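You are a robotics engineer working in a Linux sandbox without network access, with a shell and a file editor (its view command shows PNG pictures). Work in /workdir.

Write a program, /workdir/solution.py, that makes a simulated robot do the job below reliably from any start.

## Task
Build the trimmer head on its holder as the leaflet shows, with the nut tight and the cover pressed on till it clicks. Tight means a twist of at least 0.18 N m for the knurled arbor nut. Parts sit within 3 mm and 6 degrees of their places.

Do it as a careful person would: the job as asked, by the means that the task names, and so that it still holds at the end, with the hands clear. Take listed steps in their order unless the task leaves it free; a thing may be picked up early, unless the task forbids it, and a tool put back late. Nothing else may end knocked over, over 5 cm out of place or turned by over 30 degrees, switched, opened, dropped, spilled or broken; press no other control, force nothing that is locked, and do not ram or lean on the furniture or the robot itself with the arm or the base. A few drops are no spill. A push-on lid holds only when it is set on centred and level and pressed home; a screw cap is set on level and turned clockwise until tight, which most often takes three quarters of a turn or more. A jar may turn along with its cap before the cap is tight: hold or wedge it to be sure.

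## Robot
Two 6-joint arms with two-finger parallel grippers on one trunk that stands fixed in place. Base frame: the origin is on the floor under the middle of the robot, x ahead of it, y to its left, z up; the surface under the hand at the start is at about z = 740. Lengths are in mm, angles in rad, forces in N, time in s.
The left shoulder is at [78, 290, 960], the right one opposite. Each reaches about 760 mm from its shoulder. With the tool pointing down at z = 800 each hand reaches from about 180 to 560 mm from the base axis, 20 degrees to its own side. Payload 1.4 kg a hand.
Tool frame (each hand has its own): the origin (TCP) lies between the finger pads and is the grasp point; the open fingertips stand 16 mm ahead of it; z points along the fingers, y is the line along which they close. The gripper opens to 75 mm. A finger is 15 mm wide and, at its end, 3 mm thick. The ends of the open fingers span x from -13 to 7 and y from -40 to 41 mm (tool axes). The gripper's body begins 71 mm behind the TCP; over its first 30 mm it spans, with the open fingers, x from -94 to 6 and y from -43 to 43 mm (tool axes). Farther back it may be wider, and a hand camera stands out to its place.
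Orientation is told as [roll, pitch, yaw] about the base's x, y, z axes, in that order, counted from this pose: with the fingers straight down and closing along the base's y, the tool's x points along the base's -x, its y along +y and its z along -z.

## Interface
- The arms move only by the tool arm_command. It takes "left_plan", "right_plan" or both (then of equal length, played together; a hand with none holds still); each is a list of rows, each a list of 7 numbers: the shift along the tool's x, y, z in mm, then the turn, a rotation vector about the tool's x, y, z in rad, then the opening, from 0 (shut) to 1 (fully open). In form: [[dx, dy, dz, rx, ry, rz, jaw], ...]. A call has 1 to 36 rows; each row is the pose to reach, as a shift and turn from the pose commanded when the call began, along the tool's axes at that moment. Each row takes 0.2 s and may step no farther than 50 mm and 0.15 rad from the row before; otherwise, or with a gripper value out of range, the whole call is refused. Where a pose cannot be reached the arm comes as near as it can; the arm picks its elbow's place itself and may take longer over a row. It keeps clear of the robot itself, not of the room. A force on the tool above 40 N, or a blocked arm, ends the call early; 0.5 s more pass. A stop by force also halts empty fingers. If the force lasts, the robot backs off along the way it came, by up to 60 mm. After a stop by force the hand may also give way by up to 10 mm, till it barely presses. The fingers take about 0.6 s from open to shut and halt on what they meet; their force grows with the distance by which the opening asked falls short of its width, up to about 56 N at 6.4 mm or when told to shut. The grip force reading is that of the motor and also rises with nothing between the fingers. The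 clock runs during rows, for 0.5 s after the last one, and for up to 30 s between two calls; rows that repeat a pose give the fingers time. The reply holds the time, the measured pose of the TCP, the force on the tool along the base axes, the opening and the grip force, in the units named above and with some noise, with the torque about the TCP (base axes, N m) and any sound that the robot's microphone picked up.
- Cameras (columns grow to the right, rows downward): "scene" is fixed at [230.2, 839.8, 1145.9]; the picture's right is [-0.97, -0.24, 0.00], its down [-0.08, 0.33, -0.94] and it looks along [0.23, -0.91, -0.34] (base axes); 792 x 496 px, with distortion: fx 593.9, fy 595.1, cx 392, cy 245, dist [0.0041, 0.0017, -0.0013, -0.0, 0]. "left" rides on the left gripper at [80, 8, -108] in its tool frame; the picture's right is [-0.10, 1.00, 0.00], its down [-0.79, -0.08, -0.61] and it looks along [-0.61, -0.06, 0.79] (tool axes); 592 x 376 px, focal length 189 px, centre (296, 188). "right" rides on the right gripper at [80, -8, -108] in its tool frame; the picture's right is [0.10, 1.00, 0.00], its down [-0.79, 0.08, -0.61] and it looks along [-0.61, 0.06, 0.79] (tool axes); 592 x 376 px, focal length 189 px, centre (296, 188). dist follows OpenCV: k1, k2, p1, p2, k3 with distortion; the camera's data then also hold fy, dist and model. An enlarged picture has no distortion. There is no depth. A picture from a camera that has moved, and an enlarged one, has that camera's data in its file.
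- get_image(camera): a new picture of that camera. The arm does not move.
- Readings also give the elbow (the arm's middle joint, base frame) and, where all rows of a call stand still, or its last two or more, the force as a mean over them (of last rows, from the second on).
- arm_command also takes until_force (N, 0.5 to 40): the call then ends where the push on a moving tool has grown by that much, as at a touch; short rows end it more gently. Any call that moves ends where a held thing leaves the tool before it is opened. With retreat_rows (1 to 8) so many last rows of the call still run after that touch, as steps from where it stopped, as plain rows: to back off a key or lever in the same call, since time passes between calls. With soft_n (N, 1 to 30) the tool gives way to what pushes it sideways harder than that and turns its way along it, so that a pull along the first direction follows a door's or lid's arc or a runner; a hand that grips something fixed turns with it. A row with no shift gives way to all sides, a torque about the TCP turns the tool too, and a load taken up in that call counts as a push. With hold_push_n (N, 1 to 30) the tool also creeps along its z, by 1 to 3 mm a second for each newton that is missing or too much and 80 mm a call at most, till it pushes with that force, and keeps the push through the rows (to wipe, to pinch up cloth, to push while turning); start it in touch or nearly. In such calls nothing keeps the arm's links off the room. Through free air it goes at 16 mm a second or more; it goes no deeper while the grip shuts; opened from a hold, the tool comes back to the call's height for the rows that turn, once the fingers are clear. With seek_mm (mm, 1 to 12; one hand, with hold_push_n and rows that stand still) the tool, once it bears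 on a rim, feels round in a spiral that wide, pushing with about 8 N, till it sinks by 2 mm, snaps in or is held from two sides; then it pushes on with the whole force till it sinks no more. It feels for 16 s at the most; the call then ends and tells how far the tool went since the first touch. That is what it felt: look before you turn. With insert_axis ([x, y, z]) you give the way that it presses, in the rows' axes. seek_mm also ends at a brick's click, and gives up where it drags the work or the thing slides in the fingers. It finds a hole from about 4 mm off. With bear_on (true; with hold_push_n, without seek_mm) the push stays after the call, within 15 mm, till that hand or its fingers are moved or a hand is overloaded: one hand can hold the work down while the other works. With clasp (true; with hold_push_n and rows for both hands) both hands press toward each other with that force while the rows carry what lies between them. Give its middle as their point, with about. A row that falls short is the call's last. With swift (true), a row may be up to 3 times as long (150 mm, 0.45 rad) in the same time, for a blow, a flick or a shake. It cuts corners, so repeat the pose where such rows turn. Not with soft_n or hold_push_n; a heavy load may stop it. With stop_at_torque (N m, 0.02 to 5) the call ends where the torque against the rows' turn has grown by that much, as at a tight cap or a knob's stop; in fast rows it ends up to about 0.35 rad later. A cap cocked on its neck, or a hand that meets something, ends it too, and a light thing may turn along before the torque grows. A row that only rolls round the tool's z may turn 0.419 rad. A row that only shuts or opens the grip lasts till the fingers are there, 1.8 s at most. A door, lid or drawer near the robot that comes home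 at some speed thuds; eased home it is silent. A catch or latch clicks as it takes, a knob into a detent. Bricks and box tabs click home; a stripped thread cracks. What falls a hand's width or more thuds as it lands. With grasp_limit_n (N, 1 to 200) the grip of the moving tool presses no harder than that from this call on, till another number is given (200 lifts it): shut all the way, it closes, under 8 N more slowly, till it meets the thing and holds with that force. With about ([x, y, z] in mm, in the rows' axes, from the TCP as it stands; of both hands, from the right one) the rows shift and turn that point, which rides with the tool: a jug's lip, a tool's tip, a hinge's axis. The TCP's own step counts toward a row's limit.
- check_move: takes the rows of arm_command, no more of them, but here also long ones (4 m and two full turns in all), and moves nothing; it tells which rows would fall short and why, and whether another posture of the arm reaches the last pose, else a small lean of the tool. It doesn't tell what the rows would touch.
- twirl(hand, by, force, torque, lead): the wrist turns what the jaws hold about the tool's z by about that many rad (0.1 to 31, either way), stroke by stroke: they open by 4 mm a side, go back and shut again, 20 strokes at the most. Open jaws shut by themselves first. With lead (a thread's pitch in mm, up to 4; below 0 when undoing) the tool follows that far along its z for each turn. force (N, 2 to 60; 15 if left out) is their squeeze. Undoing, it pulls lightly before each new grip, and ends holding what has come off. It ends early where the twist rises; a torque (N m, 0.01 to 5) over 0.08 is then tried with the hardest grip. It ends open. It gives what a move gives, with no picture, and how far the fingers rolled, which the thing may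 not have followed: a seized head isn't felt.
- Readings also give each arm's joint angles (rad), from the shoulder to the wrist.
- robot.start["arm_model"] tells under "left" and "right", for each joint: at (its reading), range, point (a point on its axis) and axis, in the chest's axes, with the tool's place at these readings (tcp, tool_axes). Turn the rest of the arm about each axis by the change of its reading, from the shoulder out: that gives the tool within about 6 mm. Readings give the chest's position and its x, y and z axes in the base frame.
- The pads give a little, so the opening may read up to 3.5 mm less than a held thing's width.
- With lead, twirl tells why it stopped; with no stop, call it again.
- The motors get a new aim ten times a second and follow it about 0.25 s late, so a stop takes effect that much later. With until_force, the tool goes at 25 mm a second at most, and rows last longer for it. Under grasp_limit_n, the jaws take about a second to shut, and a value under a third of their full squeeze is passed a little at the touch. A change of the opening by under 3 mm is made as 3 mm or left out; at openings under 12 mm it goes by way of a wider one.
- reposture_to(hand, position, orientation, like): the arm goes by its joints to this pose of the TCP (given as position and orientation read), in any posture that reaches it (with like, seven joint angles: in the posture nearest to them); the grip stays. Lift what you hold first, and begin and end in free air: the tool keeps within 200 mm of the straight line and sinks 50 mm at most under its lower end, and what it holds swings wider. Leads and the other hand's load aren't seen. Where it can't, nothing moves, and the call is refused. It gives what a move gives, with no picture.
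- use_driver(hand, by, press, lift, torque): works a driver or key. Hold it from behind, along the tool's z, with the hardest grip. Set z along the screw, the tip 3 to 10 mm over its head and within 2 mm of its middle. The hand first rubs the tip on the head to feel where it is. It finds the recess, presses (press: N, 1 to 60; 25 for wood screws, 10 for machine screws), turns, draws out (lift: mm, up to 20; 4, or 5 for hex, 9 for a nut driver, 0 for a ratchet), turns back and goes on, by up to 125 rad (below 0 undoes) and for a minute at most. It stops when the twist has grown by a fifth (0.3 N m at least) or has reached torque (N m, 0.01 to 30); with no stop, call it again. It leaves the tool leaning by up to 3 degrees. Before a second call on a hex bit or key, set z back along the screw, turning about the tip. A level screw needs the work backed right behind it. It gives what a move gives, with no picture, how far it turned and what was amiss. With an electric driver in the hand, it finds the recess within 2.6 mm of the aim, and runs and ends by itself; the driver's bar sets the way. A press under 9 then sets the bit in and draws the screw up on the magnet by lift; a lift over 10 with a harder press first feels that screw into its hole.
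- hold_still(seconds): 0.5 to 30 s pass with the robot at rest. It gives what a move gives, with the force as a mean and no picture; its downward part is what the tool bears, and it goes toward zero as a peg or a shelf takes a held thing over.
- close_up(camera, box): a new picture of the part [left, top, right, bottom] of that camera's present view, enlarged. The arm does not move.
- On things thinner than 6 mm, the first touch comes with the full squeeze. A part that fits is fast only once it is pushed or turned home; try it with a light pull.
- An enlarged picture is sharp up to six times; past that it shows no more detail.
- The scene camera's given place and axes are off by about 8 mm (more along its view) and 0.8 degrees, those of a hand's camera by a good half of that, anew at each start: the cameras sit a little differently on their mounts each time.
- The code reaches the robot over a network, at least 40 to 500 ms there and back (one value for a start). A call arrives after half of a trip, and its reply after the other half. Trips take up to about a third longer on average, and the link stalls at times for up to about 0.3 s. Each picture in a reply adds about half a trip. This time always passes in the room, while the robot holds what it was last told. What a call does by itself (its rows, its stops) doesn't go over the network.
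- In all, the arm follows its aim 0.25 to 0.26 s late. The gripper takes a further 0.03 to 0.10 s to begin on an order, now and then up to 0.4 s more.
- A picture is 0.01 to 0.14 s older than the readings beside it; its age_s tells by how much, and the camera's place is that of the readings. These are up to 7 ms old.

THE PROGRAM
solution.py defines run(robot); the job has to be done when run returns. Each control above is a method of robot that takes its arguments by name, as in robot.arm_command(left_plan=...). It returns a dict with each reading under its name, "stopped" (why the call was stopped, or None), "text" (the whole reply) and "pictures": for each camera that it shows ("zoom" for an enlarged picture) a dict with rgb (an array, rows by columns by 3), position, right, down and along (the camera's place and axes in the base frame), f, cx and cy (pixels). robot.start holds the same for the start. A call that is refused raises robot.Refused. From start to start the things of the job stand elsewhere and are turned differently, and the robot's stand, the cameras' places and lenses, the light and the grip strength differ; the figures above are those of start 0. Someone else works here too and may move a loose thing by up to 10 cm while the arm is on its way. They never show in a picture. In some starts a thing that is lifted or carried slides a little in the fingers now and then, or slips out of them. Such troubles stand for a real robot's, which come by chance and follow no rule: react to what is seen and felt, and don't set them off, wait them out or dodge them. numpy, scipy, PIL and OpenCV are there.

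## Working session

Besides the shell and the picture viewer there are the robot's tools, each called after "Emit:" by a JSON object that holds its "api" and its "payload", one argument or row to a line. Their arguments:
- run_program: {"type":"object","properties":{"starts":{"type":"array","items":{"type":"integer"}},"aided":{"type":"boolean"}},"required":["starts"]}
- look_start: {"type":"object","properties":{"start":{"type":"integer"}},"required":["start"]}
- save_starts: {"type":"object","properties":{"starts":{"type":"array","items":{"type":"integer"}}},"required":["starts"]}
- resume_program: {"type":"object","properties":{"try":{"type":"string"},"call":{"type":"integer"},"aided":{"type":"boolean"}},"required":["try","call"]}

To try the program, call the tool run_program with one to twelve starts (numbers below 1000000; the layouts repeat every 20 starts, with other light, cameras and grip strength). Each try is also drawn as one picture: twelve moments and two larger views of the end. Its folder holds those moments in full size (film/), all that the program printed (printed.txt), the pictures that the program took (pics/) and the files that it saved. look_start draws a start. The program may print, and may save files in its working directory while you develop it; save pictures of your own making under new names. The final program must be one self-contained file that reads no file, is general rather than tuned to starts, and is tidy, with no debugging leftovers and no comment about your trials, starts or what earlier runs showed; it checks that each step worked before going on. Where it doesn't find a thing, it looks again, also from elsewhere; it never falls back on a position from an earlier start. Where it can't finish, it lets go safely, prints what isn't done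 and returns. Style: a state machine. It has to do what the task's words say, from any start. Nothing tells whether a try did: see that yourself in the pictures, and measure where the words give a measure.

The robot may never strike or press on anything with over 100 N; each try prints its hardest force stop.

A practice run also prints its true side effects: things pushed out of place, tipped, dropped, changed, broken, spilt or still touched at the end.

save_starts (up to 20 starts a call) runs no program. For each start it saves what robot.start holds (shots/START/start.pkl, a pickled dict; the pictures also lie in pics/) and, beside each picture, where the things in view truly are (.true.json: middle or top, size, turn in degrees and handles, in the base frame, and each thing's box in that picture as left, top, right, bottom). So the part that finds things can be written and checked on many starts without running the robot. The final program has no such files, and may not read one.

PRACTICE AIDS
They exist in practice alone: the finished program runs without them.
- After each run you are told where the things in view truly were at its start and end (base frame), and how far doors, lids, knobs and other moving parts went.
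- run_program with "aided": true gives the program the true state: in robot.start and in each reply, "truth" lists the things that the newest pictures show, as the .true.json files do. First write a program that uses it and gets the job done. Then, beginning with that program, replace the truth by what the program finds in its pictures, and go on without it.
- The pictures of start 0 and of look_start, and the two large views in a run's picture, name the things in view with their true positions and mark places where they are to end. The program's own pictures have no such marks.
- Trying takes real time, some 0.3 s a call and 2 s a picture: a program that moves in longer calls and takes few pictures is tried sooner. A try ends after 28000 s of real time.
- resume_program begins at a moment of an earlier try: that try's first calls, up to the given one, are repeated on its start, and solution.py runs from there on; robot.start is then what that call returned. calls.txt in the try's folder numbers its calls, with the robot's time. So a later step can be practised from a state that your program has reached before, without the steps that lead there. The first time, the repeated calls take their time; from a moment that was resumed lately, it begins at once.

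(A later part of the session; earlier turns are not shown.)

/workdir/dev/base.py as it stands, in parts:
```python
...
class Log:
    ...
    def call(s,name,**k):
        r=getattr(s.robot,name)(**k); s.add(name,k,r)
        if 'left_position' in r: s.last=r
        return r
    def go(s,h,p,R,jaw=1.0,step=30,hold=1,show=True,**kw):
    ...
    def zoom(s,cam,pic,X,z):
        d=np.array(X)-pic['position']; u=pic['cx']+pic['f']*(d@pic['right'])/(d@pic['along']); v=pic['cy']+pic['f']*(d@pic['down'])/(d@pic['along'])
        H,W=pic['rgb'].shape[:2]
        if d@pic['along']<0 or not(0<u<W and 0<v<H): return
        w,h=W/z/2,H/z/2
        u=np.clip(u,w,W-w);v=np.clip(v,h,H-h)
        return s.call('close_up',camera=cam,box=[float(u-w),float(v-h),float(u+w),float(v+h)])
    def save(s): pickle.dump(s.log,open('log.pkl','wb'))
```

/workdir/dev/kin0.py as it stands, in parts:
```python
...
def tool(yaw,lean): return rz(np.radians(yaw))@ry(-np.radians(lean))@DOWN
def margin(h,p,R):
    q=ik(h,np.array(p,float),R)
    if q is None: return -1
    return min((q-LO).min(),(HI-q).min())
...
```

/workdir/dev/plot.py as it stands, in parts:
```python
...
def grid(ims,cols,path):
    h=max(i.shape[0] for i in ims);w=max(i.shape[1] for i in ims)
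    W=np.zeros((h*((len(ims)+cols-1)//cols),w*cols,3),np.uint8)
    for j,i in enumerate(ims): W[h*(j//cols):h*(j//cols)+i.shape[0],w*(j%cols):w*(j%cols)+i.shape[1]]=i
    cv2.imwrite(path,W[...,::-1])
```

```bash
cd /workdir/dev; python3 - <<'EOF'
import pickle,glob,numpy as np
np.set_printoptions(precision=1,suppress=True,linewidth=200,floatmode='fixed')
o=pickle.load(open(sorted(glob.glob('../runs/*/out.pkl'))[-1],'rb'))
f=lambda a:' '.join('%5.1f'%x for x in a)
g=lambda a:' '.join('%3.0f'%x for x in a)
for r in o: print(r[0].ljust(9),f(r[2]),'|',g(r[4]*1e3),'|',f(r[5]))
EOF
```

```text
zero       -1.6   0.9   3.9 |   3 -14   7   5   9   9 |  -3.6   2.3  -0.5
zero       -1.6   0.9   3.9 |   3 -14   7   5   9   9 |  -3.7   2.8  -0.7
zero       -1.6   0.9   3.9 |   3 -14   7   5   9   9 |  -4.2   2.1  -1.3
zero       -1.6   0.9   3.9 |   3 -14   7   5   9   9 |  -3.8   2.8  -0.3
zero       -1.6   0.9   3.9 |   3 -14   7   5   9   9 |  -4.7   1.3  -0.6
zero       -1.6   0.9   3.9 |   3 -14   7   5   9   9 |  -3.9   2.0  -1.1
vert3_30    1.3  -0.6   9.2 |   3 -12  -9  10   9   7 |  -0.1  -0.7   0.3
vert3_30    0.8  -0.3   7.4 |   1 -12  -3   7   9   7 |   2.7  -2.1   2.2
vert3_30    1.9  -1.1  11.0 |   1 -11 -19  17   9   7 |  -0.4  -0.6   0.4
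vert3_30    0.4  -0.6   8.2 |   3 -11 -10  14   9   7 |   1.3  -0.9   1.5
vert3_30    1.1  -2.0   9.5 |   4  -9 -19  16   8   7 |  -1.1   1.2   1.3
vert3_30    0.4  -0.3   3.1 |   1   3 -19  18   7   5 |   2.3  -1.1   1.1
vert3_30   -0.9   0.1   2.3 |   2  -4  -3   8   7   6 |   1.8  -1.5   0.0
vert3_30   -0.4  -0.3   5.7 |   2 -12   1   7   7   6 |  -0.4   1.5  -0.3
vert6_30    1.2  -1.5   9.6 |   3 -11 -16  16   7   5 |   0.2  -1.2   0.5
vert6_30    0.7  -1.2   8.4 |   3 -11 -14  14   7   5 |   1.2  -0.1   1.1
vert6_30    1.2  -1.2   8.1 |   3  -9 -16  14   7   5 |   0.7  -2.0   1.2
vert6_30    1.3  -0.7   7.3 |   1  -7 -12  12   7   5 |   1.0  -1.2   0.4
vert6_30    0.8  -0.5   6.1 |   2  -3 -17  16   6   4 |   0.7   0.4   1.5
vert6_30    0.2  -2.2   8.7 |   6 -11 -10  12   8   6 |   2.8  -1.0   0.9
vert6_30   -0.0   0.4   2.6 |   1  -2  -6   8   6   4 |   1.9  -0.4   0.3
vert6_30   -0.8  -0.8   1.5 |   4   2 -10  13   8   8 |   0.9  -1.6  -0.3
vert12_30   0.8  -0.3   6.2 |   1  -7 -12  14   7   5 |   0.7  -1.0   0.0
vert12_30   0.7  -0.4   6.4 |   1  -7 -12  14   7   5 |   0.4  -0.9   0.6
vert12_30   0.3   0.0   5.8 |   1  -7 -10  14   7   5 |   0.5  -0.8   0.3
vert12_30   1.2  -0.8   7.0 |   1  -7 -16  14   7   5 |   0.5   0.0   0.6
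vert12_30   0.2   1.9   0.1 |  -2   4 -12  15   5  -1 |  -0.9   1.4  -0.1
vert12_30   0.9  -0.7   5.4 |   1  -3 -15  14   7   5 |   0.6  -0.1   1.2
vert12_30   0.0  -0.8   7.7 |   3  -9 -12  15   7   5 |  -0.5  -0.1   1.0
vert12_30  -0.5  -1.5   3.7 |   5  -1 -14  14   8   8 |   0.8   0.1   0.7
vert3_15   -0.6  -0.2  -1.3 |   3  10 -19  17   6   4 |   2.3  -1.1   1.1
vert3_15   -1.0   0.7  -3.2 |   1  10 -12  14   6   4 |   2.1  -0.7   0.6
vert3_15   -1.2   0.6  -2.4 |   1  10 -14  16   6   4 |   4.0  -1.4  -0.2
vert3_15    0.4  -0.3  -0.7 |   1  10 -19  14   6   4 |   2.0  -1.7   0.6
vert3_15    0.6   1.0  -0.2 |   0   7 -15  13   5  -0 |   1.5  -1.2   0.8
vert3_15    0.8   0.1   2.4 |   0   3 -17  15   6   2 |   2.2  -1.2   0.8
vert3_15    1.0   0.2   0.8 |   1   6 -17  13   6   2 |   2.6  -1.3   1.3
vert3_15   -0.9   0.2  -2.6 |   1   9 -10  11   6   4 |   4.3  -1.4   0.5
joint2      3.2  -1.9  11.9 |  -2  -9 -28  17  -5  -3 |  -1.7   1.6   0.4
joint2      1.7   0.8   5.1 |  -4 -11   2  -2  -8  -7 |   0.3   0.0   0.8
joint2      3.7   0.3  12.7 |  -6 -18 -14   9  -8  -9 |   0.8   0.1   1.7
joint2      2.7   0.4   8.5 |  -6 -16   0  -2 -10  -7 |  -4.0   1.6   0.8
joint2      2.5   2.4   8.9 |  -8 -21   7  -4  -8  -9 |  -2.4   2.1   0.8
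joint2      3.5  -0.4  12.9 |  -3 -17 -14   8  -5  -6 |   0.6  -0.7   2.5
joint2      2.7  -0.9  14.0 |  -3 -26  -1   1  -8  -4 |   1.8  -1.1   1.4
joint2      5.4   0.5  14.4 |  -7 -18 -19   9  -4 -12 |   0.0  -0.2   0.9
joint2      2.2  -0.0   9.9 |  -3 -14  -7   7  -7  -9 |   1.3  -1.6   1.0
joint2      1.2  -0.2  11.4 |  -1 -22  -0   6  -7  -3 |  -2.2   1.8  -0.2
joint4      2.8   1.0  12.0 |  -6 -23   0   2  -8  -7 |   1.7  -0.9   1.6
joint4      1.3   1.3   7.1 |  -6 -19   9  -4  -8  -3 |  -0.7   1.1   1.0
joint4      2.2  -0.3  11.7 |  -4 -19  -7   7  -7  -5 |   0.6   1.0   0.8
joint4      1.8  -0.5   9.6 |  -2 -14  -9   9  -5  -5 |  -2.7   2.2   0.7
joint4      1.8   0.4   8.1 |  -5 -12  -8  10  -9  -5 |  -3.6   1.8   0.0
joint4      2.6  -0.4  11.0 |  -4 -13 -17  13  -8  -7 |   1.5  -0.7   0.1
joint4      2.3   0.3   5.8 |  -5  -9  -2  -1 -12 -11 |   0.8  -0.8   0.7
joint4      3.3   0.2   7.4 |  -3  -6 -15   9  -3  -6 |   0.9  -1.4   0.5
joint4      1.1   1.1   6.0 |  -5 -16  11  -3 -10  -4 |   1.9  -1.3   0.7
joint4      1.9   0.9   8.7 |  -4 -21   8  -6  -7  -5 |  -3.9   3.0   0.2
joint8      2.5   0.2  10.6 |  -4 -18  -3   3  -7  -5 |   1.2  -1.1   0.9
joint8      2.4   0.1   9.5 |  -6 -18  -2   2 -14  -9 |  -2.0   1.1   0.9
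joint8      2.1   0.1  10.0 |  -4 -19   0  -0  -8  -5 |  -0.8   1.0   0.1
joint8      2.3   1.0   9.2 |  -4 -18   0   2  -5  -9 |  -2.5   2.4   0.7
joint8      2.4   1.9   8.6 |  -8 -22   9  -5 -13  -7 |   1.3  -0.5   0.7
joint8      0.8   1.5   5.5 |  -5 -16  12  -6  -9  -8 |  -4.9   3.7  -0.2
joint8      2.9   0.8  10.5 |  -5 -16  -7   8  -6  -5 |   0.1  -0.1   0.1
joint8      1.9   0.5   9.2 |  -5 -21   7  -4  -7  -7 |   0.2  -0.6   1.1
joint8      2.2   0.9  10.0 |  -6 -21   3  -1  -8  -9 |   1.0   0.2   1.8
joint8      2.7   0.6   9.5 |  -5 -15  -5   3  -7  -6 |   1.1  -0.9   1.2
up          0.4   0.8  -2.0 |  -2  -3  13 -12  -7  -5 |  -2.9   1.9  -1.7
stair       0.2   0.4  -0.5 |  -2  -1   7  -7  -5  -3 |  -1.5   1.4  -1.0
stair       0.3   0.3   1.0 |  -2  -1   1  -1  -5  -3 |   1.7   0.0   0.7
stair       0.3   0.3   2.0 |  -2  -2  -3   3  -5  -3 |   3.0  -1.6   1.1
stair       0.0   0.2   0.4 |  -2  -2   2  -2  -5  -3 |  -0.1   0.7  -0.3
stair      -0.8   0.9  -1.8 |  -2  -2  10  -4  -5  -3 |   4.1  -1.0   0.3
stair      -1.0   1.0  -1.6 |  -2  -2  10  -5  -5  -3 |   2.9  -1.3   1.2
stair      -0.9   1.0  -1.4 |  -2  -3   9  -2  -5  -3 |  -0.7   0.2   0.2
stair      -0.8   0.8  -0.8 |  -2  -3   7  -2  -5  -3 |   3.1  -1.9   0.3
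stair      -0.7   0.7   0.2 |  -2  -4   6   0  -5  -3 |   2.1  -1.2   1.0
stair      -1.0   1.3  -0.8 |  -2  -4  10  -3  -5  -3 |   2.0  -1.3  -0.5
stair      -0.8   0.7  -0.6 |  -2  -4   8  -3  -5  -3 |  -0.6   1.1   0.1
stair      -0.3   0.5   0.6 |  -2  -4   6  -3  -5  -3 |   2.2  -0.7   1.0
stair      -0.4   0.7   1.7 |  -2  -5   1   3  -5  -3 |   0.9  -1.3  -0.1
stair      -0.5   0.8   1.4 |  -2  -6   6  -1  -5  -3 |   2.6  -1.6   1.0
stair      -0.5   0.5   2.7 |  -2  -6   1   5  -5  -3 |   2.4  -0.4   0.4
stair      -0.2   0.2   3.0 |  -2  -7   3   1  -5  -3 |   2.9  -0.3   1.3
stair       0.8   0.1   4.1 |  -2  -8   1   1  -5  -3 |   3.6  -2.1   1.1
stair       0.3   0.2   3.9 |  -2  -9   2   1  -5  -3 |   2.0   0.2   1.0
stair       0.4   0.0   4.6 |  -2 -10   1   1  -5  -3 |   2.6  -1.6   0.7
stair       0.5   0.0   5.8 |  -2 -11  -2   5  -5  -3 |  -0.6  -0.7   0.4
stair       0.9  -0.4   7.0 |  -2 -12  -2   3  -5  -3 |   4.7  -2.3   1.1
stair       0.7  -0.4   6.2 |  -2 -13   1   1  -5  -3 |   4.5  -2.7   0.7
stair       0.8  -0.5   6.1 |  -2 -14   4  -3  -5  -3 |   4.4  -2.5   0.6
stair       0.2   0.2   6.0 |  -2 -13   3   1  -5  -3 |   0.6   0.8   0.3
```

```bash
cd /workdir/dev; cat > p0_geom.py <<'EOF'
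import cv2
import numpy as np
from scipy.spatial.transform import Rotation

# ---------------------------------------------------------------- geometry (mm, rad)

BENCH_Z = 740.0
UP = np.array([0.0, 0.0, 1.0])
DOWN = np.diag([-1.0, 1.0, -1.0])
DEG = np.pi / 180
SIDE = {"left": 1, "right": -1}


def rot(vector):
    return cv2.Rodrigues(np.asarray(vector, float))[0]


def rotvec(matrix):
    return Rotation.from_matrix(matrix).as_rotvec()


def frame(place=(0, 0, 0), axes=None):
    T = np.eye(4)
    T[:3, 3] = place
    if axes is not None:
        T[:3, :3] = axes
    return T


def shift(x=0.0, y=0.0, z=0.0):
    return frame((x, y, z))


def turn(x=0.0, y=0.0, z=0.0):
    return frame(axes=rot((x, y, z)))


def inv(T):
    return frame(-T[:3, :3].T @ T[:3, 3], T[:3, :3].T)


def apply(T, points):
    return np.asarray(points, float) @ T[:3, :3].T + T[:3, 3]


def as_vector(T):
    return np.r_[T[:3, 3], rotvec(T[:3, :3])]


def as_frame(vector):
    return frame(vector[:3], rot(vector[3:]))


def blend(A, B, part):
    """The pose that lies the given part of the way from A to B."""
    return A @ as_frame(as_vector(inv(A) @ B) * part)


def heading(T):
    return np.arctan2(T[1, 0] - T[0, 1], T[0, 0] + T[1, 1])


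def tilt(T):
    return np.arccos(np.clip(T[2, 2], -1, 1))


def wrap(angle, period=2 * np.pi):
    return (angle + period / 2) % period - period / 2


def upright(place, yaw=0.0):
    return frame(place, rot((0, 0, yaw)))


EOF
cat > p1_mesh.py <<'EOF'
# ---------------------------------------------------------------- shapes


def loft(rings, closed=False, crease=35):
    """A solid through rings of points that run counter-clockwise; capped unless closed on itself."""
    count, n = len(rings), len(rings[0])
    faces = []
    for k in range(count if closed else count - 1):
        a, b = k * n, (k + 1) % count * n
        for i in range(n):
            j = (i + 1) % n
            faces += [(a + i, a + j, b + j), (a + i, b + j, b + i)]
    if not closed:
        top = (count - 1) * n
        for i in range(1, n - 1):
            faces += [(0, i + 1, i), (top, top + i, top + i + 1)]
    return np.concatenate(rings).astype(float), np.array(faces), crease


def lathe(profile, sides=32, closed=False, crease=35):
    angles = np.arange(sides) * 2 * np.pi / sides
    rings = [np.c_[r * np.cos(angles), r * np.sin(angles), np.full(sides, z)] for r, z in profile]
    return loft(rings, closed, crease)


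def prism(outline, low, high, crease=35):
    return loft([np.c_[outline, np.full(len(outline), z)] for z in (low, high)], crease=crease)


def oblong(x, y, cut=0.0):
    if not cut:
        return np.array([(x, y), (-x, y), (-x, -y), (x, -y)], float)
    half = np.array([(x, y - cut), (x - cut, y), (cut - x, y), (-x, y - cut)], float)
    return np.r_[half, -half]


def bevelled(x, y, low, high, cut, crease=35):
    levels = ((cut, low), (0, low + cut), (0, high - cut), (cut, high))
    rings = [np.c_[oblong(x - d, y - d, cut - 0.6 * d), np.full(8, z)] for d, z in levels]
    return loft(rings, crease=crease)


def placed(solid, T):
    return apply(T, solid[0]), solid[1], solid[2]


class Shape:
    """A triangle mesh that tells which of its edges show from a viewpoint.

    Solids with a crease of None only hide things and give no edges of their own."""

    def __init__(self, solids):
        vertices, faces, creases, count = [], [], [], 0
        for points, triangles, crease in solids:
            vertices.append(points)
            faces.append(triangles + count)
            creases += [crease] * len(triangles)
            count += len(points)
        self.vertices, self.faces = np.concatenate(vertices), np.concatenate(faces)
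        corners = self.vertices[self.faces]
        normals = np.cross(corners[:, 1] - corners[:, 0], corners[:, 2] - corners[:, 0])
        self.normals = normals / (np.linalg.norm(normals, axis=1, keepdims=True) + 1e-12)
        self.anchors = corners[:, 0]
        owner = {(f[i], f[(i + 1) % 3]): k for k, f in enumerate(self.faces.tolist()) for i in range(3)}
        edges = np.array([(a, b, k, owner[b, a]) for (a, b), k in owner.items()
                          if a < b and (b, a) in owner and creases[k] is not None], int).reshape(-1, 4)
        bend = np.sum(self.normals[edges[:, 2]] * self.normals[edges[:, 3]], axis=1)
        self.edges = edges[bend < 0.9999]
        self.sharp = bend[bend < 0.9999] < np.cos(np.array([creases[k] for k in self.edges[:, 2]]) * DEG)
        self.middle = (self.vertices.min(0) + self.vertices.max(0)) / 2
        self.radius = np.linalg.norm(self.vertices - self.middle, axis=1).max()

    def facing(self, eye):
        return np.sum(self.normals * (eye - self.anchors), axis=1) > 0

    def contour(self, eye, spacing):
        """Points on the creases and the silhouette seen from eye, and the edges' directions there."""
        front = self.facing(eye)
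        one, other = front[self.edges[:, 2]], front[self.edges[:, 3]]
        edges = self.edges[(one != other) | (self.sharp & one)]
        starts = self.vertices[edges[:, 0]]
        spans = self.vertices[edges[:, 1]] - starts
        lengths = np.linalg.norm(spans, axis=1) + 1e-9
        ends = np.cumsum(lengths)
        marks = np.arange(spacing / 2, lengths.sum(), spacing)
        k = np.searchsorted(ends, marks)
        parts = (1 - (ends[k] - marks) / lengths[k])[:, None]
        self.last = (edges[k, :2], parts)  #DEV
        return starts[k] + spans[k] * parts, spans[k] / lengths[k, None]

    def hides(self, eye, points, slack=0.5):
        """Which of the points lie behind this shape as seen from eye (all in the shape's frame)."""
        hidden = np.zeros(len(points), bool)
        rays = points - eye
        reach = np.linalg.norm(rays, axis=1)
        rays = rays / reach[:, None]
        near = np.flatnonzero(np.linalg.norm(np.cross(rays, self.middle - eye), axis=1) < self.radius)
        if not len(near):
            return hidden
        front = self.facing(eye)
        a, b, c = np.moveaxis(self.vertices[self.faces[front]] - eye, 1, 0)
        inside = np.ones((len(near), len(a)), bool)
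        for p, q in ((a, b), (b, c), (c, a)):
            inside &= rays[near] @ np.cross(p, q).T <= 1e-9
        i, k = np.nonzero(inside)
        normals = self.normals[front][k]
        depth = np.sum(normals * a[k], axis=1) / (np.sum(normals * rays[near[i]], axis=1) - 1e-12)
        hidden[near[i[(depth > 0) & (depth < reach[near[i]] - slack)]]] = True
        return hidden


EOF
cat > p2_view.py <<'EOF'
# ---------------------------------------------------------------- fitting shapes to pictures


class Node:
    """A pose in a tree of frames, with the spread of what is known about it along its own axes."""

    def __init__(self, local, spread=None, parent=None, shape=None):
        self.parent, self.shape = parent, shape
        self.believe(local, spread)

    def believe(self, local, spread=None):
        """Take this pose as the prior; spread is (x, y, z in mm, then three angles in degrees)."""
        self.local, self.prior = local.copy(), local.copy()
        self.spread = None if spread is None else np.maximum(spread, 1e-3) * np.repeat([1, DEG], 3)

    @property
    def pose(self):
        return self.local if self.parent is None else self.parent.pose @ self.local

    def chain(self):
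        return [self] + (self.parent.chain() if self.parent else [])


class View:
    """One picture, tied to the node of the camera that took it."""

    def __init__(self, picture, node):
        self.node, self.rgb = node, np.asarray(picture["rgb"])
        self.f, self.centre = picture["f"], np.array([picture["cx"], picture["cy"]]) - 0.5
        self.size = np.array(self.rgb.shape[1::-1])
        self.tones = np.sqrt(self.rgb.astype(np.float32) + 6) * 16
        self.levels = {}

    def project(self, points):
        local = apply(inv(self.node.pose), points)
        depth = np.maximum(local[..., 2:], 1e-3)
        return self.centre + self.f * local[..., :2] / depth, depth[..., 0]

    def within(self, pixels, border=0.0):
        return np.all((pixels >= border) & (pixels <= self.size - 1 - border), axis=-1)

    def smoothed(self, blur):
        if blur not in self.levels:
            self.levels[blur] = cv2.GaussianBlur(self.tones, (0, 0), blur)
        return self.levels[blur]

    def outline(self, thing, others=(), step=4.0, limit=500):
        """The visible edge points of a thing in its own frame, and their normals in the picture."""
        pose, eye = thing.pose, self.node.pose[:3, 3]
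        scale = self.project(apply(pose, thing.shape.middle))[1] / self.f
        spacing = max(step * scale, thing.shape.radius * 25 / limit)
        points, along = thing.shape.contour(apply(inv(pose), eye), spacing)
        world = apply(pose, points)
        pixels, depth = self.project(world)
        tangents = (self.project(apply(pose, points + along * 0.1))[0] - pixels) * depth[:, None] / self.f * 10
        length = np.linalg.norm(tangents, axis=1)
        keep = self.within(pixels, 3) & (depth > 10) & (length > 0.25)
        for other in dict.fromkeys([thing, *others]):
            back = inv(other.pose)
            keep[keep] = ~other.shape.hides(apply(back, eye), apply(back, world[keep]))
        self.last = (thing.shape.last[0][keep], thing.shape.last[1][keep])  #DEV
        return points[keep], tangents[keep, ::-1] * [1, -1] / length[keep, None]

    def profiles(self, pixels, normals, reach, blur):
        """The strength of the edge at each offset along the normals, and those offsets."""
        step = max(0.5, blur / 2)
        offsets = np.arange(-np.ceil(reach / step) - 2, np.ceil(reach / step) + 3) * step
        line = pixels[:, None] + offsets[:, None] * normals[:, None]
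        tangents = normals[:, None, ::-1] * [1, -1]
        left, middle, right = (
            cv2.remap(self.smoothed(blur), (line + tangents * k * (0.7 + blur)).astype(np.float32), None,
                      cv2.INTER_CUBIC, borderMode=cv2.BORDER_REPLICATE) for k in (-1, 0, 1))
        mean = (left + middle + right) / 3
        across = np.linalg.norm(mean[:, 2:] - mean[:, :-2], axis=2) / (2 * step)
        along = np.linalg.norm(right - left, axis=2)[:, 1:-1] / (2 * (0.7 + blur))
        return across * across ** 2 / (across ** 2 + 4 * along ** 2 + 1e-6) * (0.6 + blur), offsets[1:-1]


EDGE_FLOOR, EDGE_FULL = 3.0, 12.0


def edge_quality(strength):
    excess = np.maximum(strength - EDGE_FLOOR, 0)
    return excess / (excess + EDGE_FULL)


class Match:
    """The edges found near a thing's outline in one view."""

    def __init__(self, view, thing, others, reach):
        self.view, self.thing = view, thing
        blur = 0.8 if reach < 9 else 1.4 if reach < 25 else 2.4
        self.points, self.normals = view.outline(thing, others)
        self.source = view.last  #DEV
        self.pixels = view.project(apply(thing.pose, self.points))[0]
        if not len(self.points):
            self.offsets = self.quality = np.zeros((0, 1))
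            return
        strength, offsets = view.profiles(self.pixels, self.normals, reach, blur)
        before, peak, after = strength[:, :-2], strength[:, 1:-1], strength[:, 2:]
        quality = edge_quality(peak) * ((peak >= before) & (peak > after))
        fine = np.clip((before - after) / (2 * (before - 2 * peak + after) - 1e-9), -0.5, 0.5)
        best = np.argsort(-quality, axis=1)[:, :6]
        self.quality = np.take_along_axis(quality, best, 1)
        self.offsets = np.take_along_axis(offsets[1:-1] + fine * (offsets[1] - offsets[0]), best, 1)

    def residuals(self, width):
        """Each point's distance to its likely edge, and its weight."""
        self.world = apply(self.thing.pose, self.points)
        pixels, self.depth = self.view.project(self.world)
        gaps = self.offsets - np.sum((pixels - self.pixels) * self.normals, axis=1)[:, None]
        likely = self.quality * np.exp(-0.5 * (gaps / width) ** 2)
        total = likely.sum(1)
        self.support = likely.max(1)
        return (likely * gaps).sum(1) / (total + 1e-9), total / (total + 0.25)

    def slopes(self):
        """How the residuals change with each point's place in the base frame."""
        camera = self.view.node.pose
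        local = apply(inv(camera), self.world)
        inward = -np.sum(self.normals * local[:, :2], axis=1) / self.depth
        return (np.c_[self.normals, inward] * self.view.f / self.depth[:, None]) @ camera[:3, :3].T


def fit(pairs, free, others=(), reach=3.0):
    """Move the free nodes till the things' outlines lie on the edges in the views.

    pairs lists (view, thing), reach is how far off (mm) an outline may be at first, and others may
    hide the things. Returns the support of each pair (0 to 1), and leaves a covariance on the nodes."""
    column = {node: 6 * k for k, node in enumerate(free)}
    stiffness = np.concatenate([node.spread for node in free] + [[]]) ** -2.0
    scales = [view.f / view.project(apply(thing.pose, thing.shape.middle))[1] for view, thing in pairs]
    rounds = [reach / 2.5 ** k for k in range(6) if reach / 2.5 ** k > 0.5] + [0.5]
    for span in rounds:
        spans = [np.clip(span * scale, 2.5, 60) for scale in scales]
        matches = [Match(view, thing, others, 1.3 * px) for (view, thing), px in zip(pairs, spans)]
        for part in (0.6, 0.5, 0.4, 0.3, 0.25, 0.25):
            normal = np.diag(stiffness)
            pull = -stiffness * np.concatenate([as_vector(inv(n.prior) @ n.local) for n in free] + [[]])
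            for match, px in zip(matches, spans):
                width = max(px * part, 0.7)
                gaps, weights = match.residuals(width)
                weights = weights / (width ** 2 * (2 + weights.sum() / 100))
                slopes, jacobian = match.slopes(), np.zeros((len(gaps), len(pull)))
                for sign, end in ((1, match.thing), (-1, match.view.node)):
                    for node in end.chain():
                        if node in column:
                            pose = node.pose
                            moments = np.cross(match.world - pose[:3, 3], slopes)
                            block = np.c_[slopes @ pose[:3, :3], moments @ pose[:3, :3]]
                            jacobian[:, column[node]:column[node] + 6] += sign * block
                normal += jacobian.T @ (jacobian * weights[:, None])
                pull += jacobian.T @ (gaps * weights)
            covariance = np.linalg.inv(normal)
            step = covariance @ pull
            for node, k in column.items():
                node.local = node.local @ as_frame(step[k:k + 6])
    for node, k in column.items():
        node.covariance = covariance[k:k + 6, k:k + 6]
    fit.matches = matches  #DEV
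    return [float(match.support.sum() / max(len(match.support), 15)) for match in matches]


EOF
cat > shapes_par.py <<'EOF'
import numpy as np
from lib import *
P=dict(
holder=dict(px=60,py=60,pz=5,pc=1.2,bx=28,by=28,bz=22,bc=3,rr=26,rz=31,cz=34,cr=22,tz=48,kx=6,ky=9,kz=55,kc=1.5,ar=4.3,az=69.5,ox=49,oy=49,oh=13.5,orr=5.3,wr=7,lz0=8,lz1=19,ly=25),
cup=dict(r=28,h=13,ri=12,t=4),
housing=dict(r=48,h=38,t=3,fl=4,po=47.5,pi=42.5,pw=18,sw=6.5,sz=17,ph=38.3,hx=9.7,hy=6.7,ch=1.2,p0=3),
eyelet=dict(x=4.5,y=10,h=21.5,t=1.5,cy=5.8,ct=21,hr=2.5,hz=11),
spring=dict(r=10.5,ri=8.5,h=24),
spool=dict(r=38.5,t=3.5,z1=27,z2=31,lr=35.5,kr=20,kz=58,kt=17,h=63),
nut=dict(r=13.2,z=15,br=7.5,bz=21.5,bt=6.3,h=23),
cover=dict(r=54.3,z=11,cr=26.5,ci=21,h=21,iz=8),
)
def holder(p):
    S=[bevelled(p['px'],p['py'],0,p['pz'],p['pc'],70),bevelled(p['bx'],p['by'],p['pz']-1,p['bz'],p['bc'],70),
       lathe([(p['rr'],p['bz']),(p['rr'],p['rz']),(p['cr'],p['cz']),(p['cr'],p['tz'])],crease=30),
       bevelled(p['kx'],p['ky'],p['tz']-2,p['kz'],p['kc'],70),
       lathe([(p['ar'],p['kz']),(p['ar'],p['az'])],16),
       placed(prism(oblong((p['lz1']-p['lz0'])/2,p['ly']),0,0.2),shift(-p['bx'],0,(p['lz1']+p['lz0'])/2)@turn(y=-np.pi/2)),
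       placed(lathe([(15,10),(15,118)],12,crease=None),shift(0,0,23)@turn(y=82*DEG))]
    for sx in (1,-1):
        for sy in (1,-1):
            T=shift(sx*p['ox'],sy*p['oy'])
            S+=[placed(lathe([(p['wr'],p['pz']),(p['wr'],p['pz']+1)],16),T),placed(lathe([(p['orr'],p['pz']+1),(p['orr'],p['oh'])],6),T@turn(z=p.get('oa',0)))]
    return S
def cup(p):
    return [lathe([(p['r'],0),(p['r'],p['h']),(p['ri'],p['h']),(p['ri'],p['h']-p['t']),(25,p['h']-p['t']),(25,0)],closed=True)]
def housing(p):
    r,ri=p['r'],p['r']-p['t']
    a0=np.arcsin(p['pw']/r)-0.02
    wall=loft([np.array([(ri,0,p['fl']),(ri,0,p['h']),(r,0,p['h']),(r,0,p['fl'])])@rot((0,0,a)).T for a in np.linspace(a0,np.pi-a0,13)])
    wall=loft([np.array([(ri,0,0),(ri,0,p['h']),(r,0,p['h']),(r,0,0)])@rot((0,0,a)).T for a in np.linspace(a0,np.pi-a0,13)])
    hole=oblong(p['hx'],p['hy'],2.0)
    ang=np.arctan2(hole[:,1],hole[:,0]); big=np.c_[np.cos(ang),np.sin(ang)]*22
    floor=loft([np.c_[big,np.full(8,0)],np.c_[big,np.full(8,p['fl'])],np.c_[hole,np.full(8,p['fl'])],np.c_[hole,np.full(8,0)]],closed=True,crease=60)
    floor=(floor[0],floor[1][32:48],60)
    floor=loft([np.c_[big,np.full(8,p['fl'])],np.c_[hole,np.full(8,p['fl'])],np.c_[hole,np.full(8,0)],np.c_[big,np.full(8,0)]],closed=True,crease=60)
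    floor=(floor[0],floor[1][:48],60)
    disc=lathe([(r-0.3,0),(r-0.3,p['fl']),(14,p['fl']),(14,0)],closed=True,crease=None)
    X=shift(p['pi'])@frame(axes=np.array([[0,0,1],[1,0,0],[0,1,0]]))
    ear=np.array([(p['sw'],p['sz']),(p['pw'],p['sz']),(p['pw'],p['ph']),(p['sw']+p['ch'],p['ph']),(p['sw'],p['ph']-2*p['ch'])])
    th=p['po']-p['pi']
    side=[wall,placed(prism(ear,0,th,50),X),placed(prism((ear*[-1,1])[::-1],0,th,50),X),placed(prism(oblong(p['pw'],(p['sz']-p['p0'])/2)+[0,(p['sz']+p['p0'])/2],0,th),X)]
    return [floor,disc]+side+[placed(s,turn(z=np.pi)) for s in side]
def eyelet(p):
    fl=[placed(prism(oblong(p['t']/2,p['y']),0,p['h']),shift(s*(p['x']-p['t']/2))) for s in (1,-1)]
    return fl+[prism(oblong(p['x']-p['t'],p['cy']),0.5,p['ct'])]+[placed(lathe([(p['hr'],-p['x']-0.5),(p['hr'],p['x']+0.5)],12),shift(z=p['hz'])@turn(y=np.pi/2))]
def spring(p):
    return [lathe([(p['r'],0),(p['r'],p['h']),(p['ri'],p['h']),(p['ri'],0)],24,closed=True)]
def spool(p):
    return [lathe([(p['r'],0),(p['r'],p['t']),(p['lr'],p['t']),(p['lr'],p['z1']),(p['r'],p['z1']),(p['r'],p['z2']),(p['kr'],p['z2']),(p['kr'],p['kz']),(p['kt'],p['h'])],crease=45)]
def nut(p):
    return [lathe([(p['r'],0),(p['r'],p['z']),(p['br'],p['z']),(p['br'],p['bz']),(p['bt'],p['h'])],24,crease=45)]
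def cover(p):
    return [lathe([(p['r'],0),(p['r'],p['z']),(p['cr'],p['z']),(p['cr'],p['h']),(p['ci'],p['h']),(p['ci'],p['iz']),(50,p['iz']),(50,0)],closed=True)]
MAKE=dict(holder=holder,cup=cup,housing=housing,eyelet=eyelet,spring=spring,spool=spool,nut=nut,cover=cover)
NAMES={'guard cup':'cup','spool housing':'housing','line eyelet':'eyelet','spool spring':'spring','wound spool':'spool','knurled arbor nut':'nut','spool cover':'cover'}
EOF
cat > lib.py <<'EOF'
import pickle, glob, json, os
D=os.path.dirname(os.path.abspath(__file__))
for f in ('p0_geom.py','p1_mesh.py','p2_view.py'): exec(compile(open(D+'/'+f).read(),f,'exec'))
np.set_printoptions(precision=2,suppress=True,linewidth=200)
from plot import *
def campose(p):
    U,_,Vt=np.linalg.svd(np.c_[p['right'],p['down'],p['along']]); return frame(p['position'],U@Vt)
def load_run(d):
    log=pickle.load(open(d+'/log.pkl','rb'))
    files=[f for f in sorted(glob.glob(d+'/pics/*.png')) if '/000_' not in f]
    k=0
    for i,(name,kw,r,pics) in enumerate(log):
        for c,p in pics.items():
            if i==0: f=d+f'/pics/000_{c}.png'
            else: f=files[k];k+=1
            p['file']=f
    return log
def rgb(p):
    if 'rgb' not in p: p['rgb']=cv2.imread(p['file'])[...,::-1].copy()
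    return p
def draw(view,things,others=(),z=1,crop=False,step=4):
    im=cv2.resize(view.rgb,None,fx=z,fy=z,interpolation=cv2.INTER_CUBIC)
    allp=[]
    for k,t in enumerate(things):
        pts,n=view.outline(t,others,step=step)
        px=(view.project(apply(t.pose,pts))[0]+0.5)*z-0.5
        allp.append(px)
        for u,v in np.round(px).astype(int): im[max(v-(z>1),0):v+1,max(u-(z>1),0):u+1]=[(0,255,0),(255,0,0),(0,255,255),(255,255,0)][k%4]
    if crop and len(allp[0]):
        a=np.maximum(allp[0].min(0)-25,0).astype(int);b=(allp[0].max(0)+25).astype(int)
        im=im[a[1]:b[1],a[0]:b[0]]
    return im
EOF
cat > t1.py <<'EOF'
from lib import *
from shapes_par import *
SH={k:Shape(MAKE[k](P[k])) for k in P}
log=load_run('../runs/004_start3')
ims=[]
truth=log[0][2]['truth']
cam=Node(campose(log[0][3]['scene']),[8,8,12,.8,.8,.8])
zs=[e[3]['zoom'] for e in log if e[0]=='close_up' and e[1]['camera']=='scene']
things=[Node(upright(t['centre'][:2]+[740],t['yaw']*DEG),[.3,.3,0,0,0,.3],shape=SH[NAMES[t['name']]]) for t in truth]
pairs=[(View(rgb(z),cam),t) for z,t in zip(zs,things)]
print(fit(pairs,[cam]+things,reach=20)); print(as_vector(inv(cam.prior)@cam.local))
H=Node(upright([552,-4,740],-0.15),[20,20,0,0,0,20],shape=SH['holder'])
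v=View(rgb(zs[-2]),cam)
print(fit([(v,H)],[H],reach=15),H.pose[:3,3],heading(H.pose)/DEG)
pairs.append((v,H))
ims=[draw(v,[t],crop=True) for v,t in pairs]
grid([cv2.resize(i,None,fx=min(520/i.shape[1],400/i.shape[0]),fy=min(520/i.shape[1],400/i.shape[0])) for i in ims],3,'/tmp/a.png')
EOF
time python3 t1.py
```

```text
[0.4864888171061308, 0.3680182437279843, 0.2008772906616827, 0.3705881481286223, 0.2796347695391375, 0.17333256540369604, 0.28368255774808154, 0.2099987363566738]
[-1.05  1.42 -9.95 -0.01  0.    0.  ]
[0.2359516653853843] [551.51  -3.01 740.  ] 1.4937675384873625
real	0m1.403s
user	0m1.710s
sys	0m0.303s
```

View /tmp/a.png

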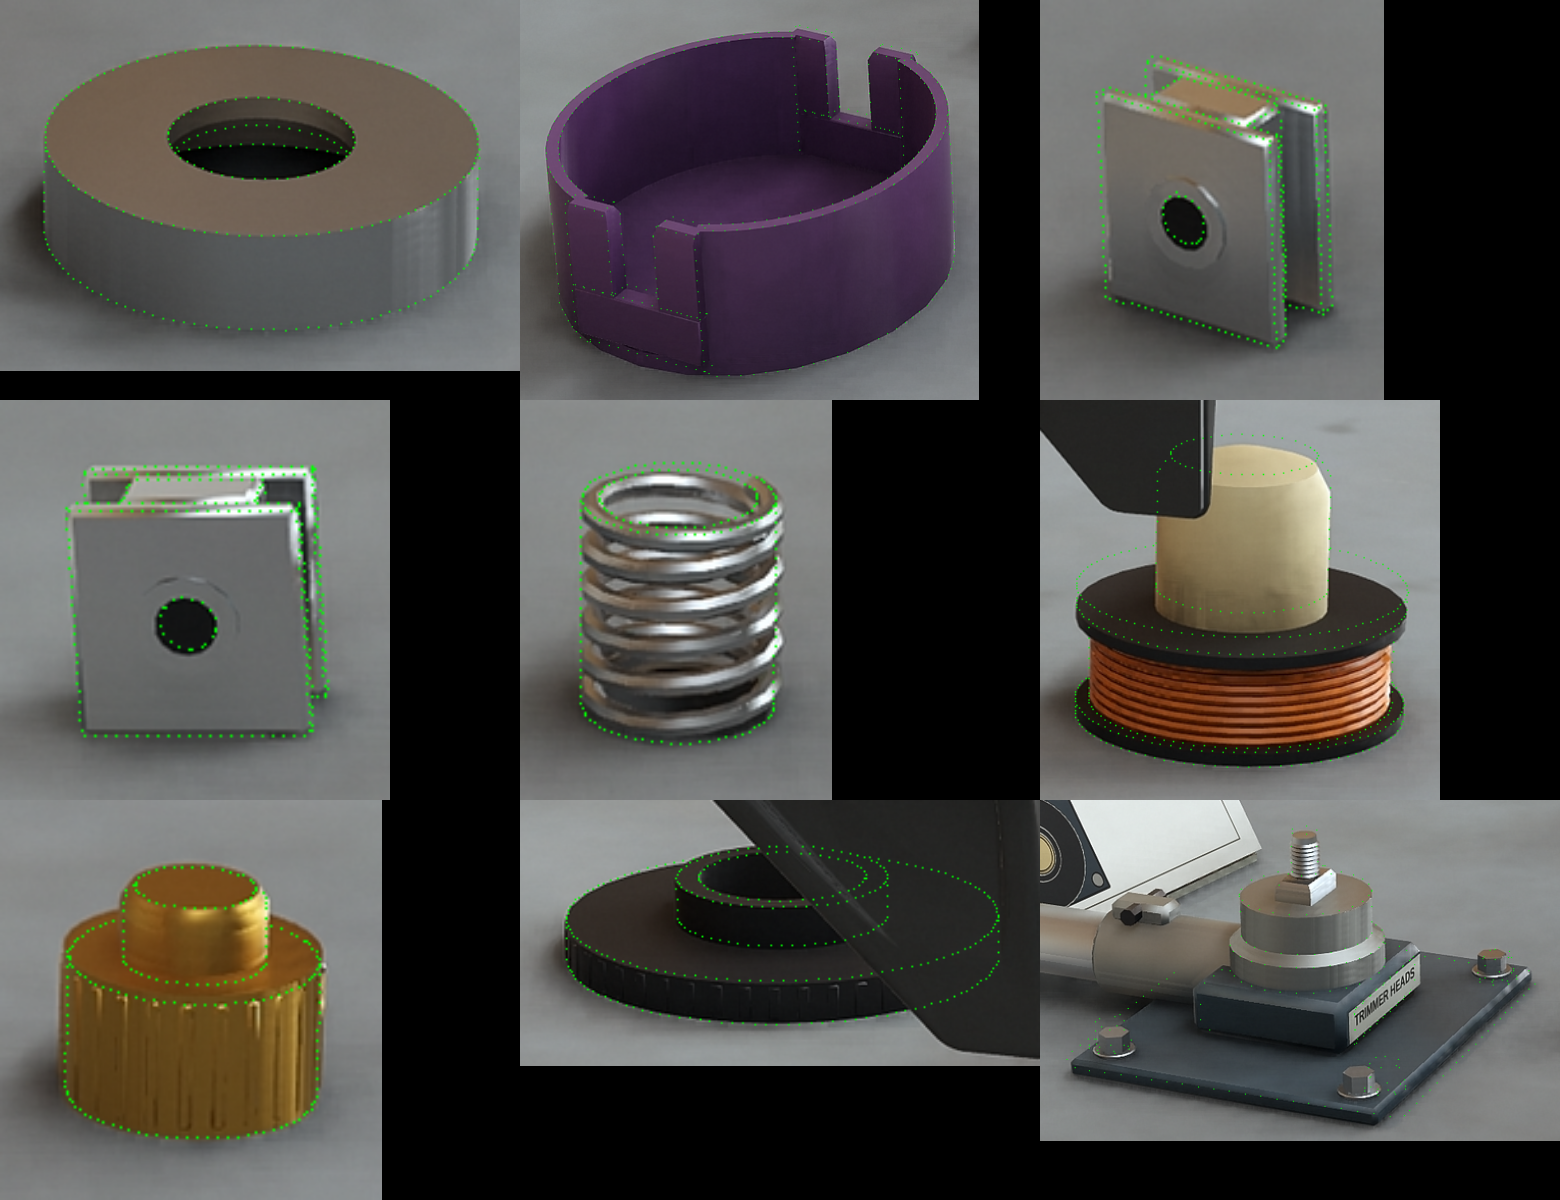

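```bash
cd /workdir/dev; cat > exp4.py <<'EOF'
def run(robot):
    L=Log(robot)
    truth=robot.start['truth']
    sc=robot.start['pictures']['scene']
    Hc=np.array([548,-8,770.])
    def look(h,zooms):
        pic=L.call('get_image',camera=h)['pictures'][h]
        for X,z in zooms: L.zoom(h,pic,X,z)
    L.go('left',[420,300,1200],tool(0,70),show=False); L.go('right',[420,-300,1200],tool(0,70),show=False)
    L.call('get_image',camera='scene')
    for t in truth: L.zoom('scene',sc,t['centre'],6 if t['size'][0]<70 else 4.5)
    L.zoom('scene',sc,Hc,4)
    rng=np.random.default_rng(int(truth[0]['centre'][0]))
    for h,sg in (('left',1),('right',-1)):
        n=0
        while n<9:
            p=np.array([rng.uniform(380,560),sg*rng.uniform(-60,200),rng.uniform(850,900)])
            az=np.degrees(np.arctan2(p[1]-300*sg,p[0]-60))
            R=tool(az+rng.uniform(-50,50),rng.uniform(0,40))
            c=p+R@[80,8*sg,-108]; d=R.T@(Hc-c)
            if margin(h,p,R)<0.1 or not(-0.62<d[0]/d[2]<0.0) or abs(d[1]/d[2])>0.7: continue
            if n and min(margin(h,L.cmd[h][0]+(p-L.cmd[h][0])*f,L.cmd[h][1]@Rot.from_rotvec(Rot.from_matrix(L.cmd[h][1].T@R).as_rotvec()*f).as_matrix()) for f in (.25,.5,.75))<0.05: continue
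            if n==0: L.go(h,[450,200*sg,950],tool(-15*sg,35),show=False)
            n+=1
            L.go(h,p,R,hold=4,show=False,jaw=[1,.7,.35,.13,.04,1,.5,1,0][n-1])
            look(h,[(Hc,np.clip(np.linalg.norm(d)/100,1.8,4))])
            L.call('close_up',camera=h,box=[197,140,395,266])
            if n in (1,4): L.zoom('scene',sc,p+R@[-20,0,-30],3.5)
        L.go(h,[450,200*sg,950],tool(-15*sg,35),show=False)
        L.go(h,[420,300*sg,1200],tool(0,70),show=False)
    L.save()
EOF
cat kin0.py base.py exp4.py > ../solution.py
```

```text
(no output)
```

Emit:
{"api": "run_program", "payload": {
  "starts": [5,9,18,19],
  "aided": true
}}

```text
start 5: the program ran to its end; ended at 78 s after 94 calls; force stops 0; side effects: none; picture: runs/007_start5/film.png
truly, at the start (base frame, mm): guard cup middle [374.0, 24.0, 746.0], turned -107.0 degrees; spool housing middle [599.0, 334.0, 759.0], turned -103.0 degrees; line eyelet middle [616.0, 210.0, 751.0], turned -93.0 degrees; line eyelet middle [456.0, 130.0, 751.0], turned -91.0 degrees; spool spring middle [514.0, -123.0, 752.0], turned -92.0 degrees; wound spool middle [411.0, -238.0, 771.0], turned -81.0 degrees; knurled arbor nut middle [468.0, -107.0, 751.0], turned -55.0 degrees; spool cover middle [565.0, -266.0, 750.0], turned -90.0 degrees
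truly, at the end (base frame, mm): guard cup middle [374.0, 24.0, 746.0], turned -107.0 degrees; spool housing middle [599.0, 334.0, 759.0], turned -103.0 degrees; line eyelet middle [616.0, 210.0, 751.0], turned -93.0 degrees; line eyelet middle [456.0, 130.0, 751.0], turned -91.0 degrees; spool spring middle [514.0, -123.0, 752.0], turned -92.0 degrees; wound spool middle [411.0, -238.0, 771.0], turned -81.0 degrees; knurled arbor nut middle [468.0, -107.0, 751.0], turned -55.0 degrees; spool cover middle [565.0, -266.0, 750.0], turned -90.0 degrees

start 9: the program ran to its end; ended at 95 s after 94 calls; force stops 0; side effects: none; picture: runs/007_start9/film.png
truly, at the start (base frame, mm): guard cup middle [470.0, 178.0, 746.0], turned -118.0 degrees; spool housing middle [562.0, 313.0, 759.0], turned -98.0 degrees; line eyelet middle [617.0, 176.0, 751.0], turned -69.0 degrees; line eyelet middle [426.0, 53.0, 751.0], turned -128.0 degrees; spool spring middle [545.0, -142.0, 752.0], turned -115.0 degrees; wound spool middle [423.0, -240.0, 771.0], turned -77.0 degrees; knurled arbor nut middle [456.0, -14.0, 751.0], turned -107.0 degrees; spool cover middle [562.0, -240.0, 750.0], turned -92.0 degrees
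truly, at the end (base frame, mm): guard cup middle [470.0, 178.0, 746.0], turned -118.0 degrees; spool housing middle [562.0, 313.0, 759.0], turned -98.0 degrees; line eyelet middle [617.0, 176.0, 751.0], turned -69.0 degrees; line eyelet middle [426.0, 53.0, 751.0], turned -128.0 degrees; spool spring middle [545.0, -142.0, 752.0], turned -115.0 degrees; wound spool middle [423.0, -240.0, 771.0], turned -77.0 degrees; knurled arbor nut middle [456.0, -14.0, 751.0], turned -107.0 degrees; spool cover middle [562.0, -240.0, 750.0], turned -92.0 degrees

start 18: the program ran to its end; ended at 79 s after 94 calls; force stops 0; side effects: none; picture: runs/007_start18/film.png
truly, at the start (base frame, mm): guard cup middle [469.0, 146.0, 746.0], turned -119.0 degrees; spool housing middle [565.0, 352.0, 759.0], turned -113.0 degrees; line eyelet middle [464.0, 58.0, 751.0], turned -105.0 degrees; line eyelet middle [541.0, 125.0, 751.0], turned -68.0 degrees; spool spring middle [512.0, -176.0, 752.0], turned -118.0 degrees; wound spool middle [450.0, -296.0, 771.0], turned -108.0 degrees; knurled arbor nut middle [408.0, -97.0, 751.0], turned -70.0 degrees; spool cover middle [624.0, -329.0, 750.0], turned -110.0 degrees
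truly, at the end (base frame, mm): guard cup middle [469.0, 146.0, 746.0], turned -119.0 degrees; spool housing middle [565.0, 352.0, 759.0], turned -113.0 degrees; line eyelet middle [464.0, 58.0, 751.0], turned -105.0 degrees; line eyelet middle [541.0, 125.0, 751.0], turned -68.0 degrees; spool spring middle [512.0, -176.0, 752.0], turned -118.0 degrees; wound spool middle [450.0, -296.0, 771.0], turned -108.0 degrees; knurled arbor nut middle [408.0, -97.0, 751.0], turned -70.0 degrees; spool cover middle [624.0, -329.0, 750.0], turned -110.0 degrees

start 19: the program ran to its end; ended at 113 s after 94 calls; force stops 0; side effects: none; picture: runs/007_start19/film.png
truly, at the start (base frame, mm): guard cup middle [396.0, 69.0, 746.0], turned -97.0 degrees; spool housing middle [390.0, 273.0, 759.0], turned -64.0 degrees; line eyelet middle [499.0, 136.0, 751.0], turned -57.0 degrees; line eyelet middle [428.0, 15.0, 751.0], turned -94.0 degrees; spool spring middle [613.0, -156.0, 752.0], turned -118.0 degrees; wound spool middle [411.0, -254.0, 771.0], turned -97.0 degrees; knurled arbor nut middle [365.0, -112.0, 751.0], turned -67.0 degrees; spool cover middle [552.0, -278.0, 750.0], turned -108.0 degrees
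truly, at the end (base frame, mm): guard cup middle [396.0, 69.0, 746.0], turned -97.0 degrees; spool housing middle [390.0, 273.0, 759.0], turned -64.0 degrees; line eyelet middle [499.0, 136.0, 751.0], turned -57.0 degrees; line eyelet middle [428.0, 15.0, 751.0], turned -94.0 degrees; spool spring middle [613.0, -156.0, 752.0], turned -118.0 degrees; wound spool middle [411.0, -254.0, 771.0], turned -97.0 degrees; knurled arbor nut middle [365.0, -112.0, 751.0], turned -67.0 degrees; spool cover middle [552.0, -278.0, 750.0], turned -108.0 degrees
```

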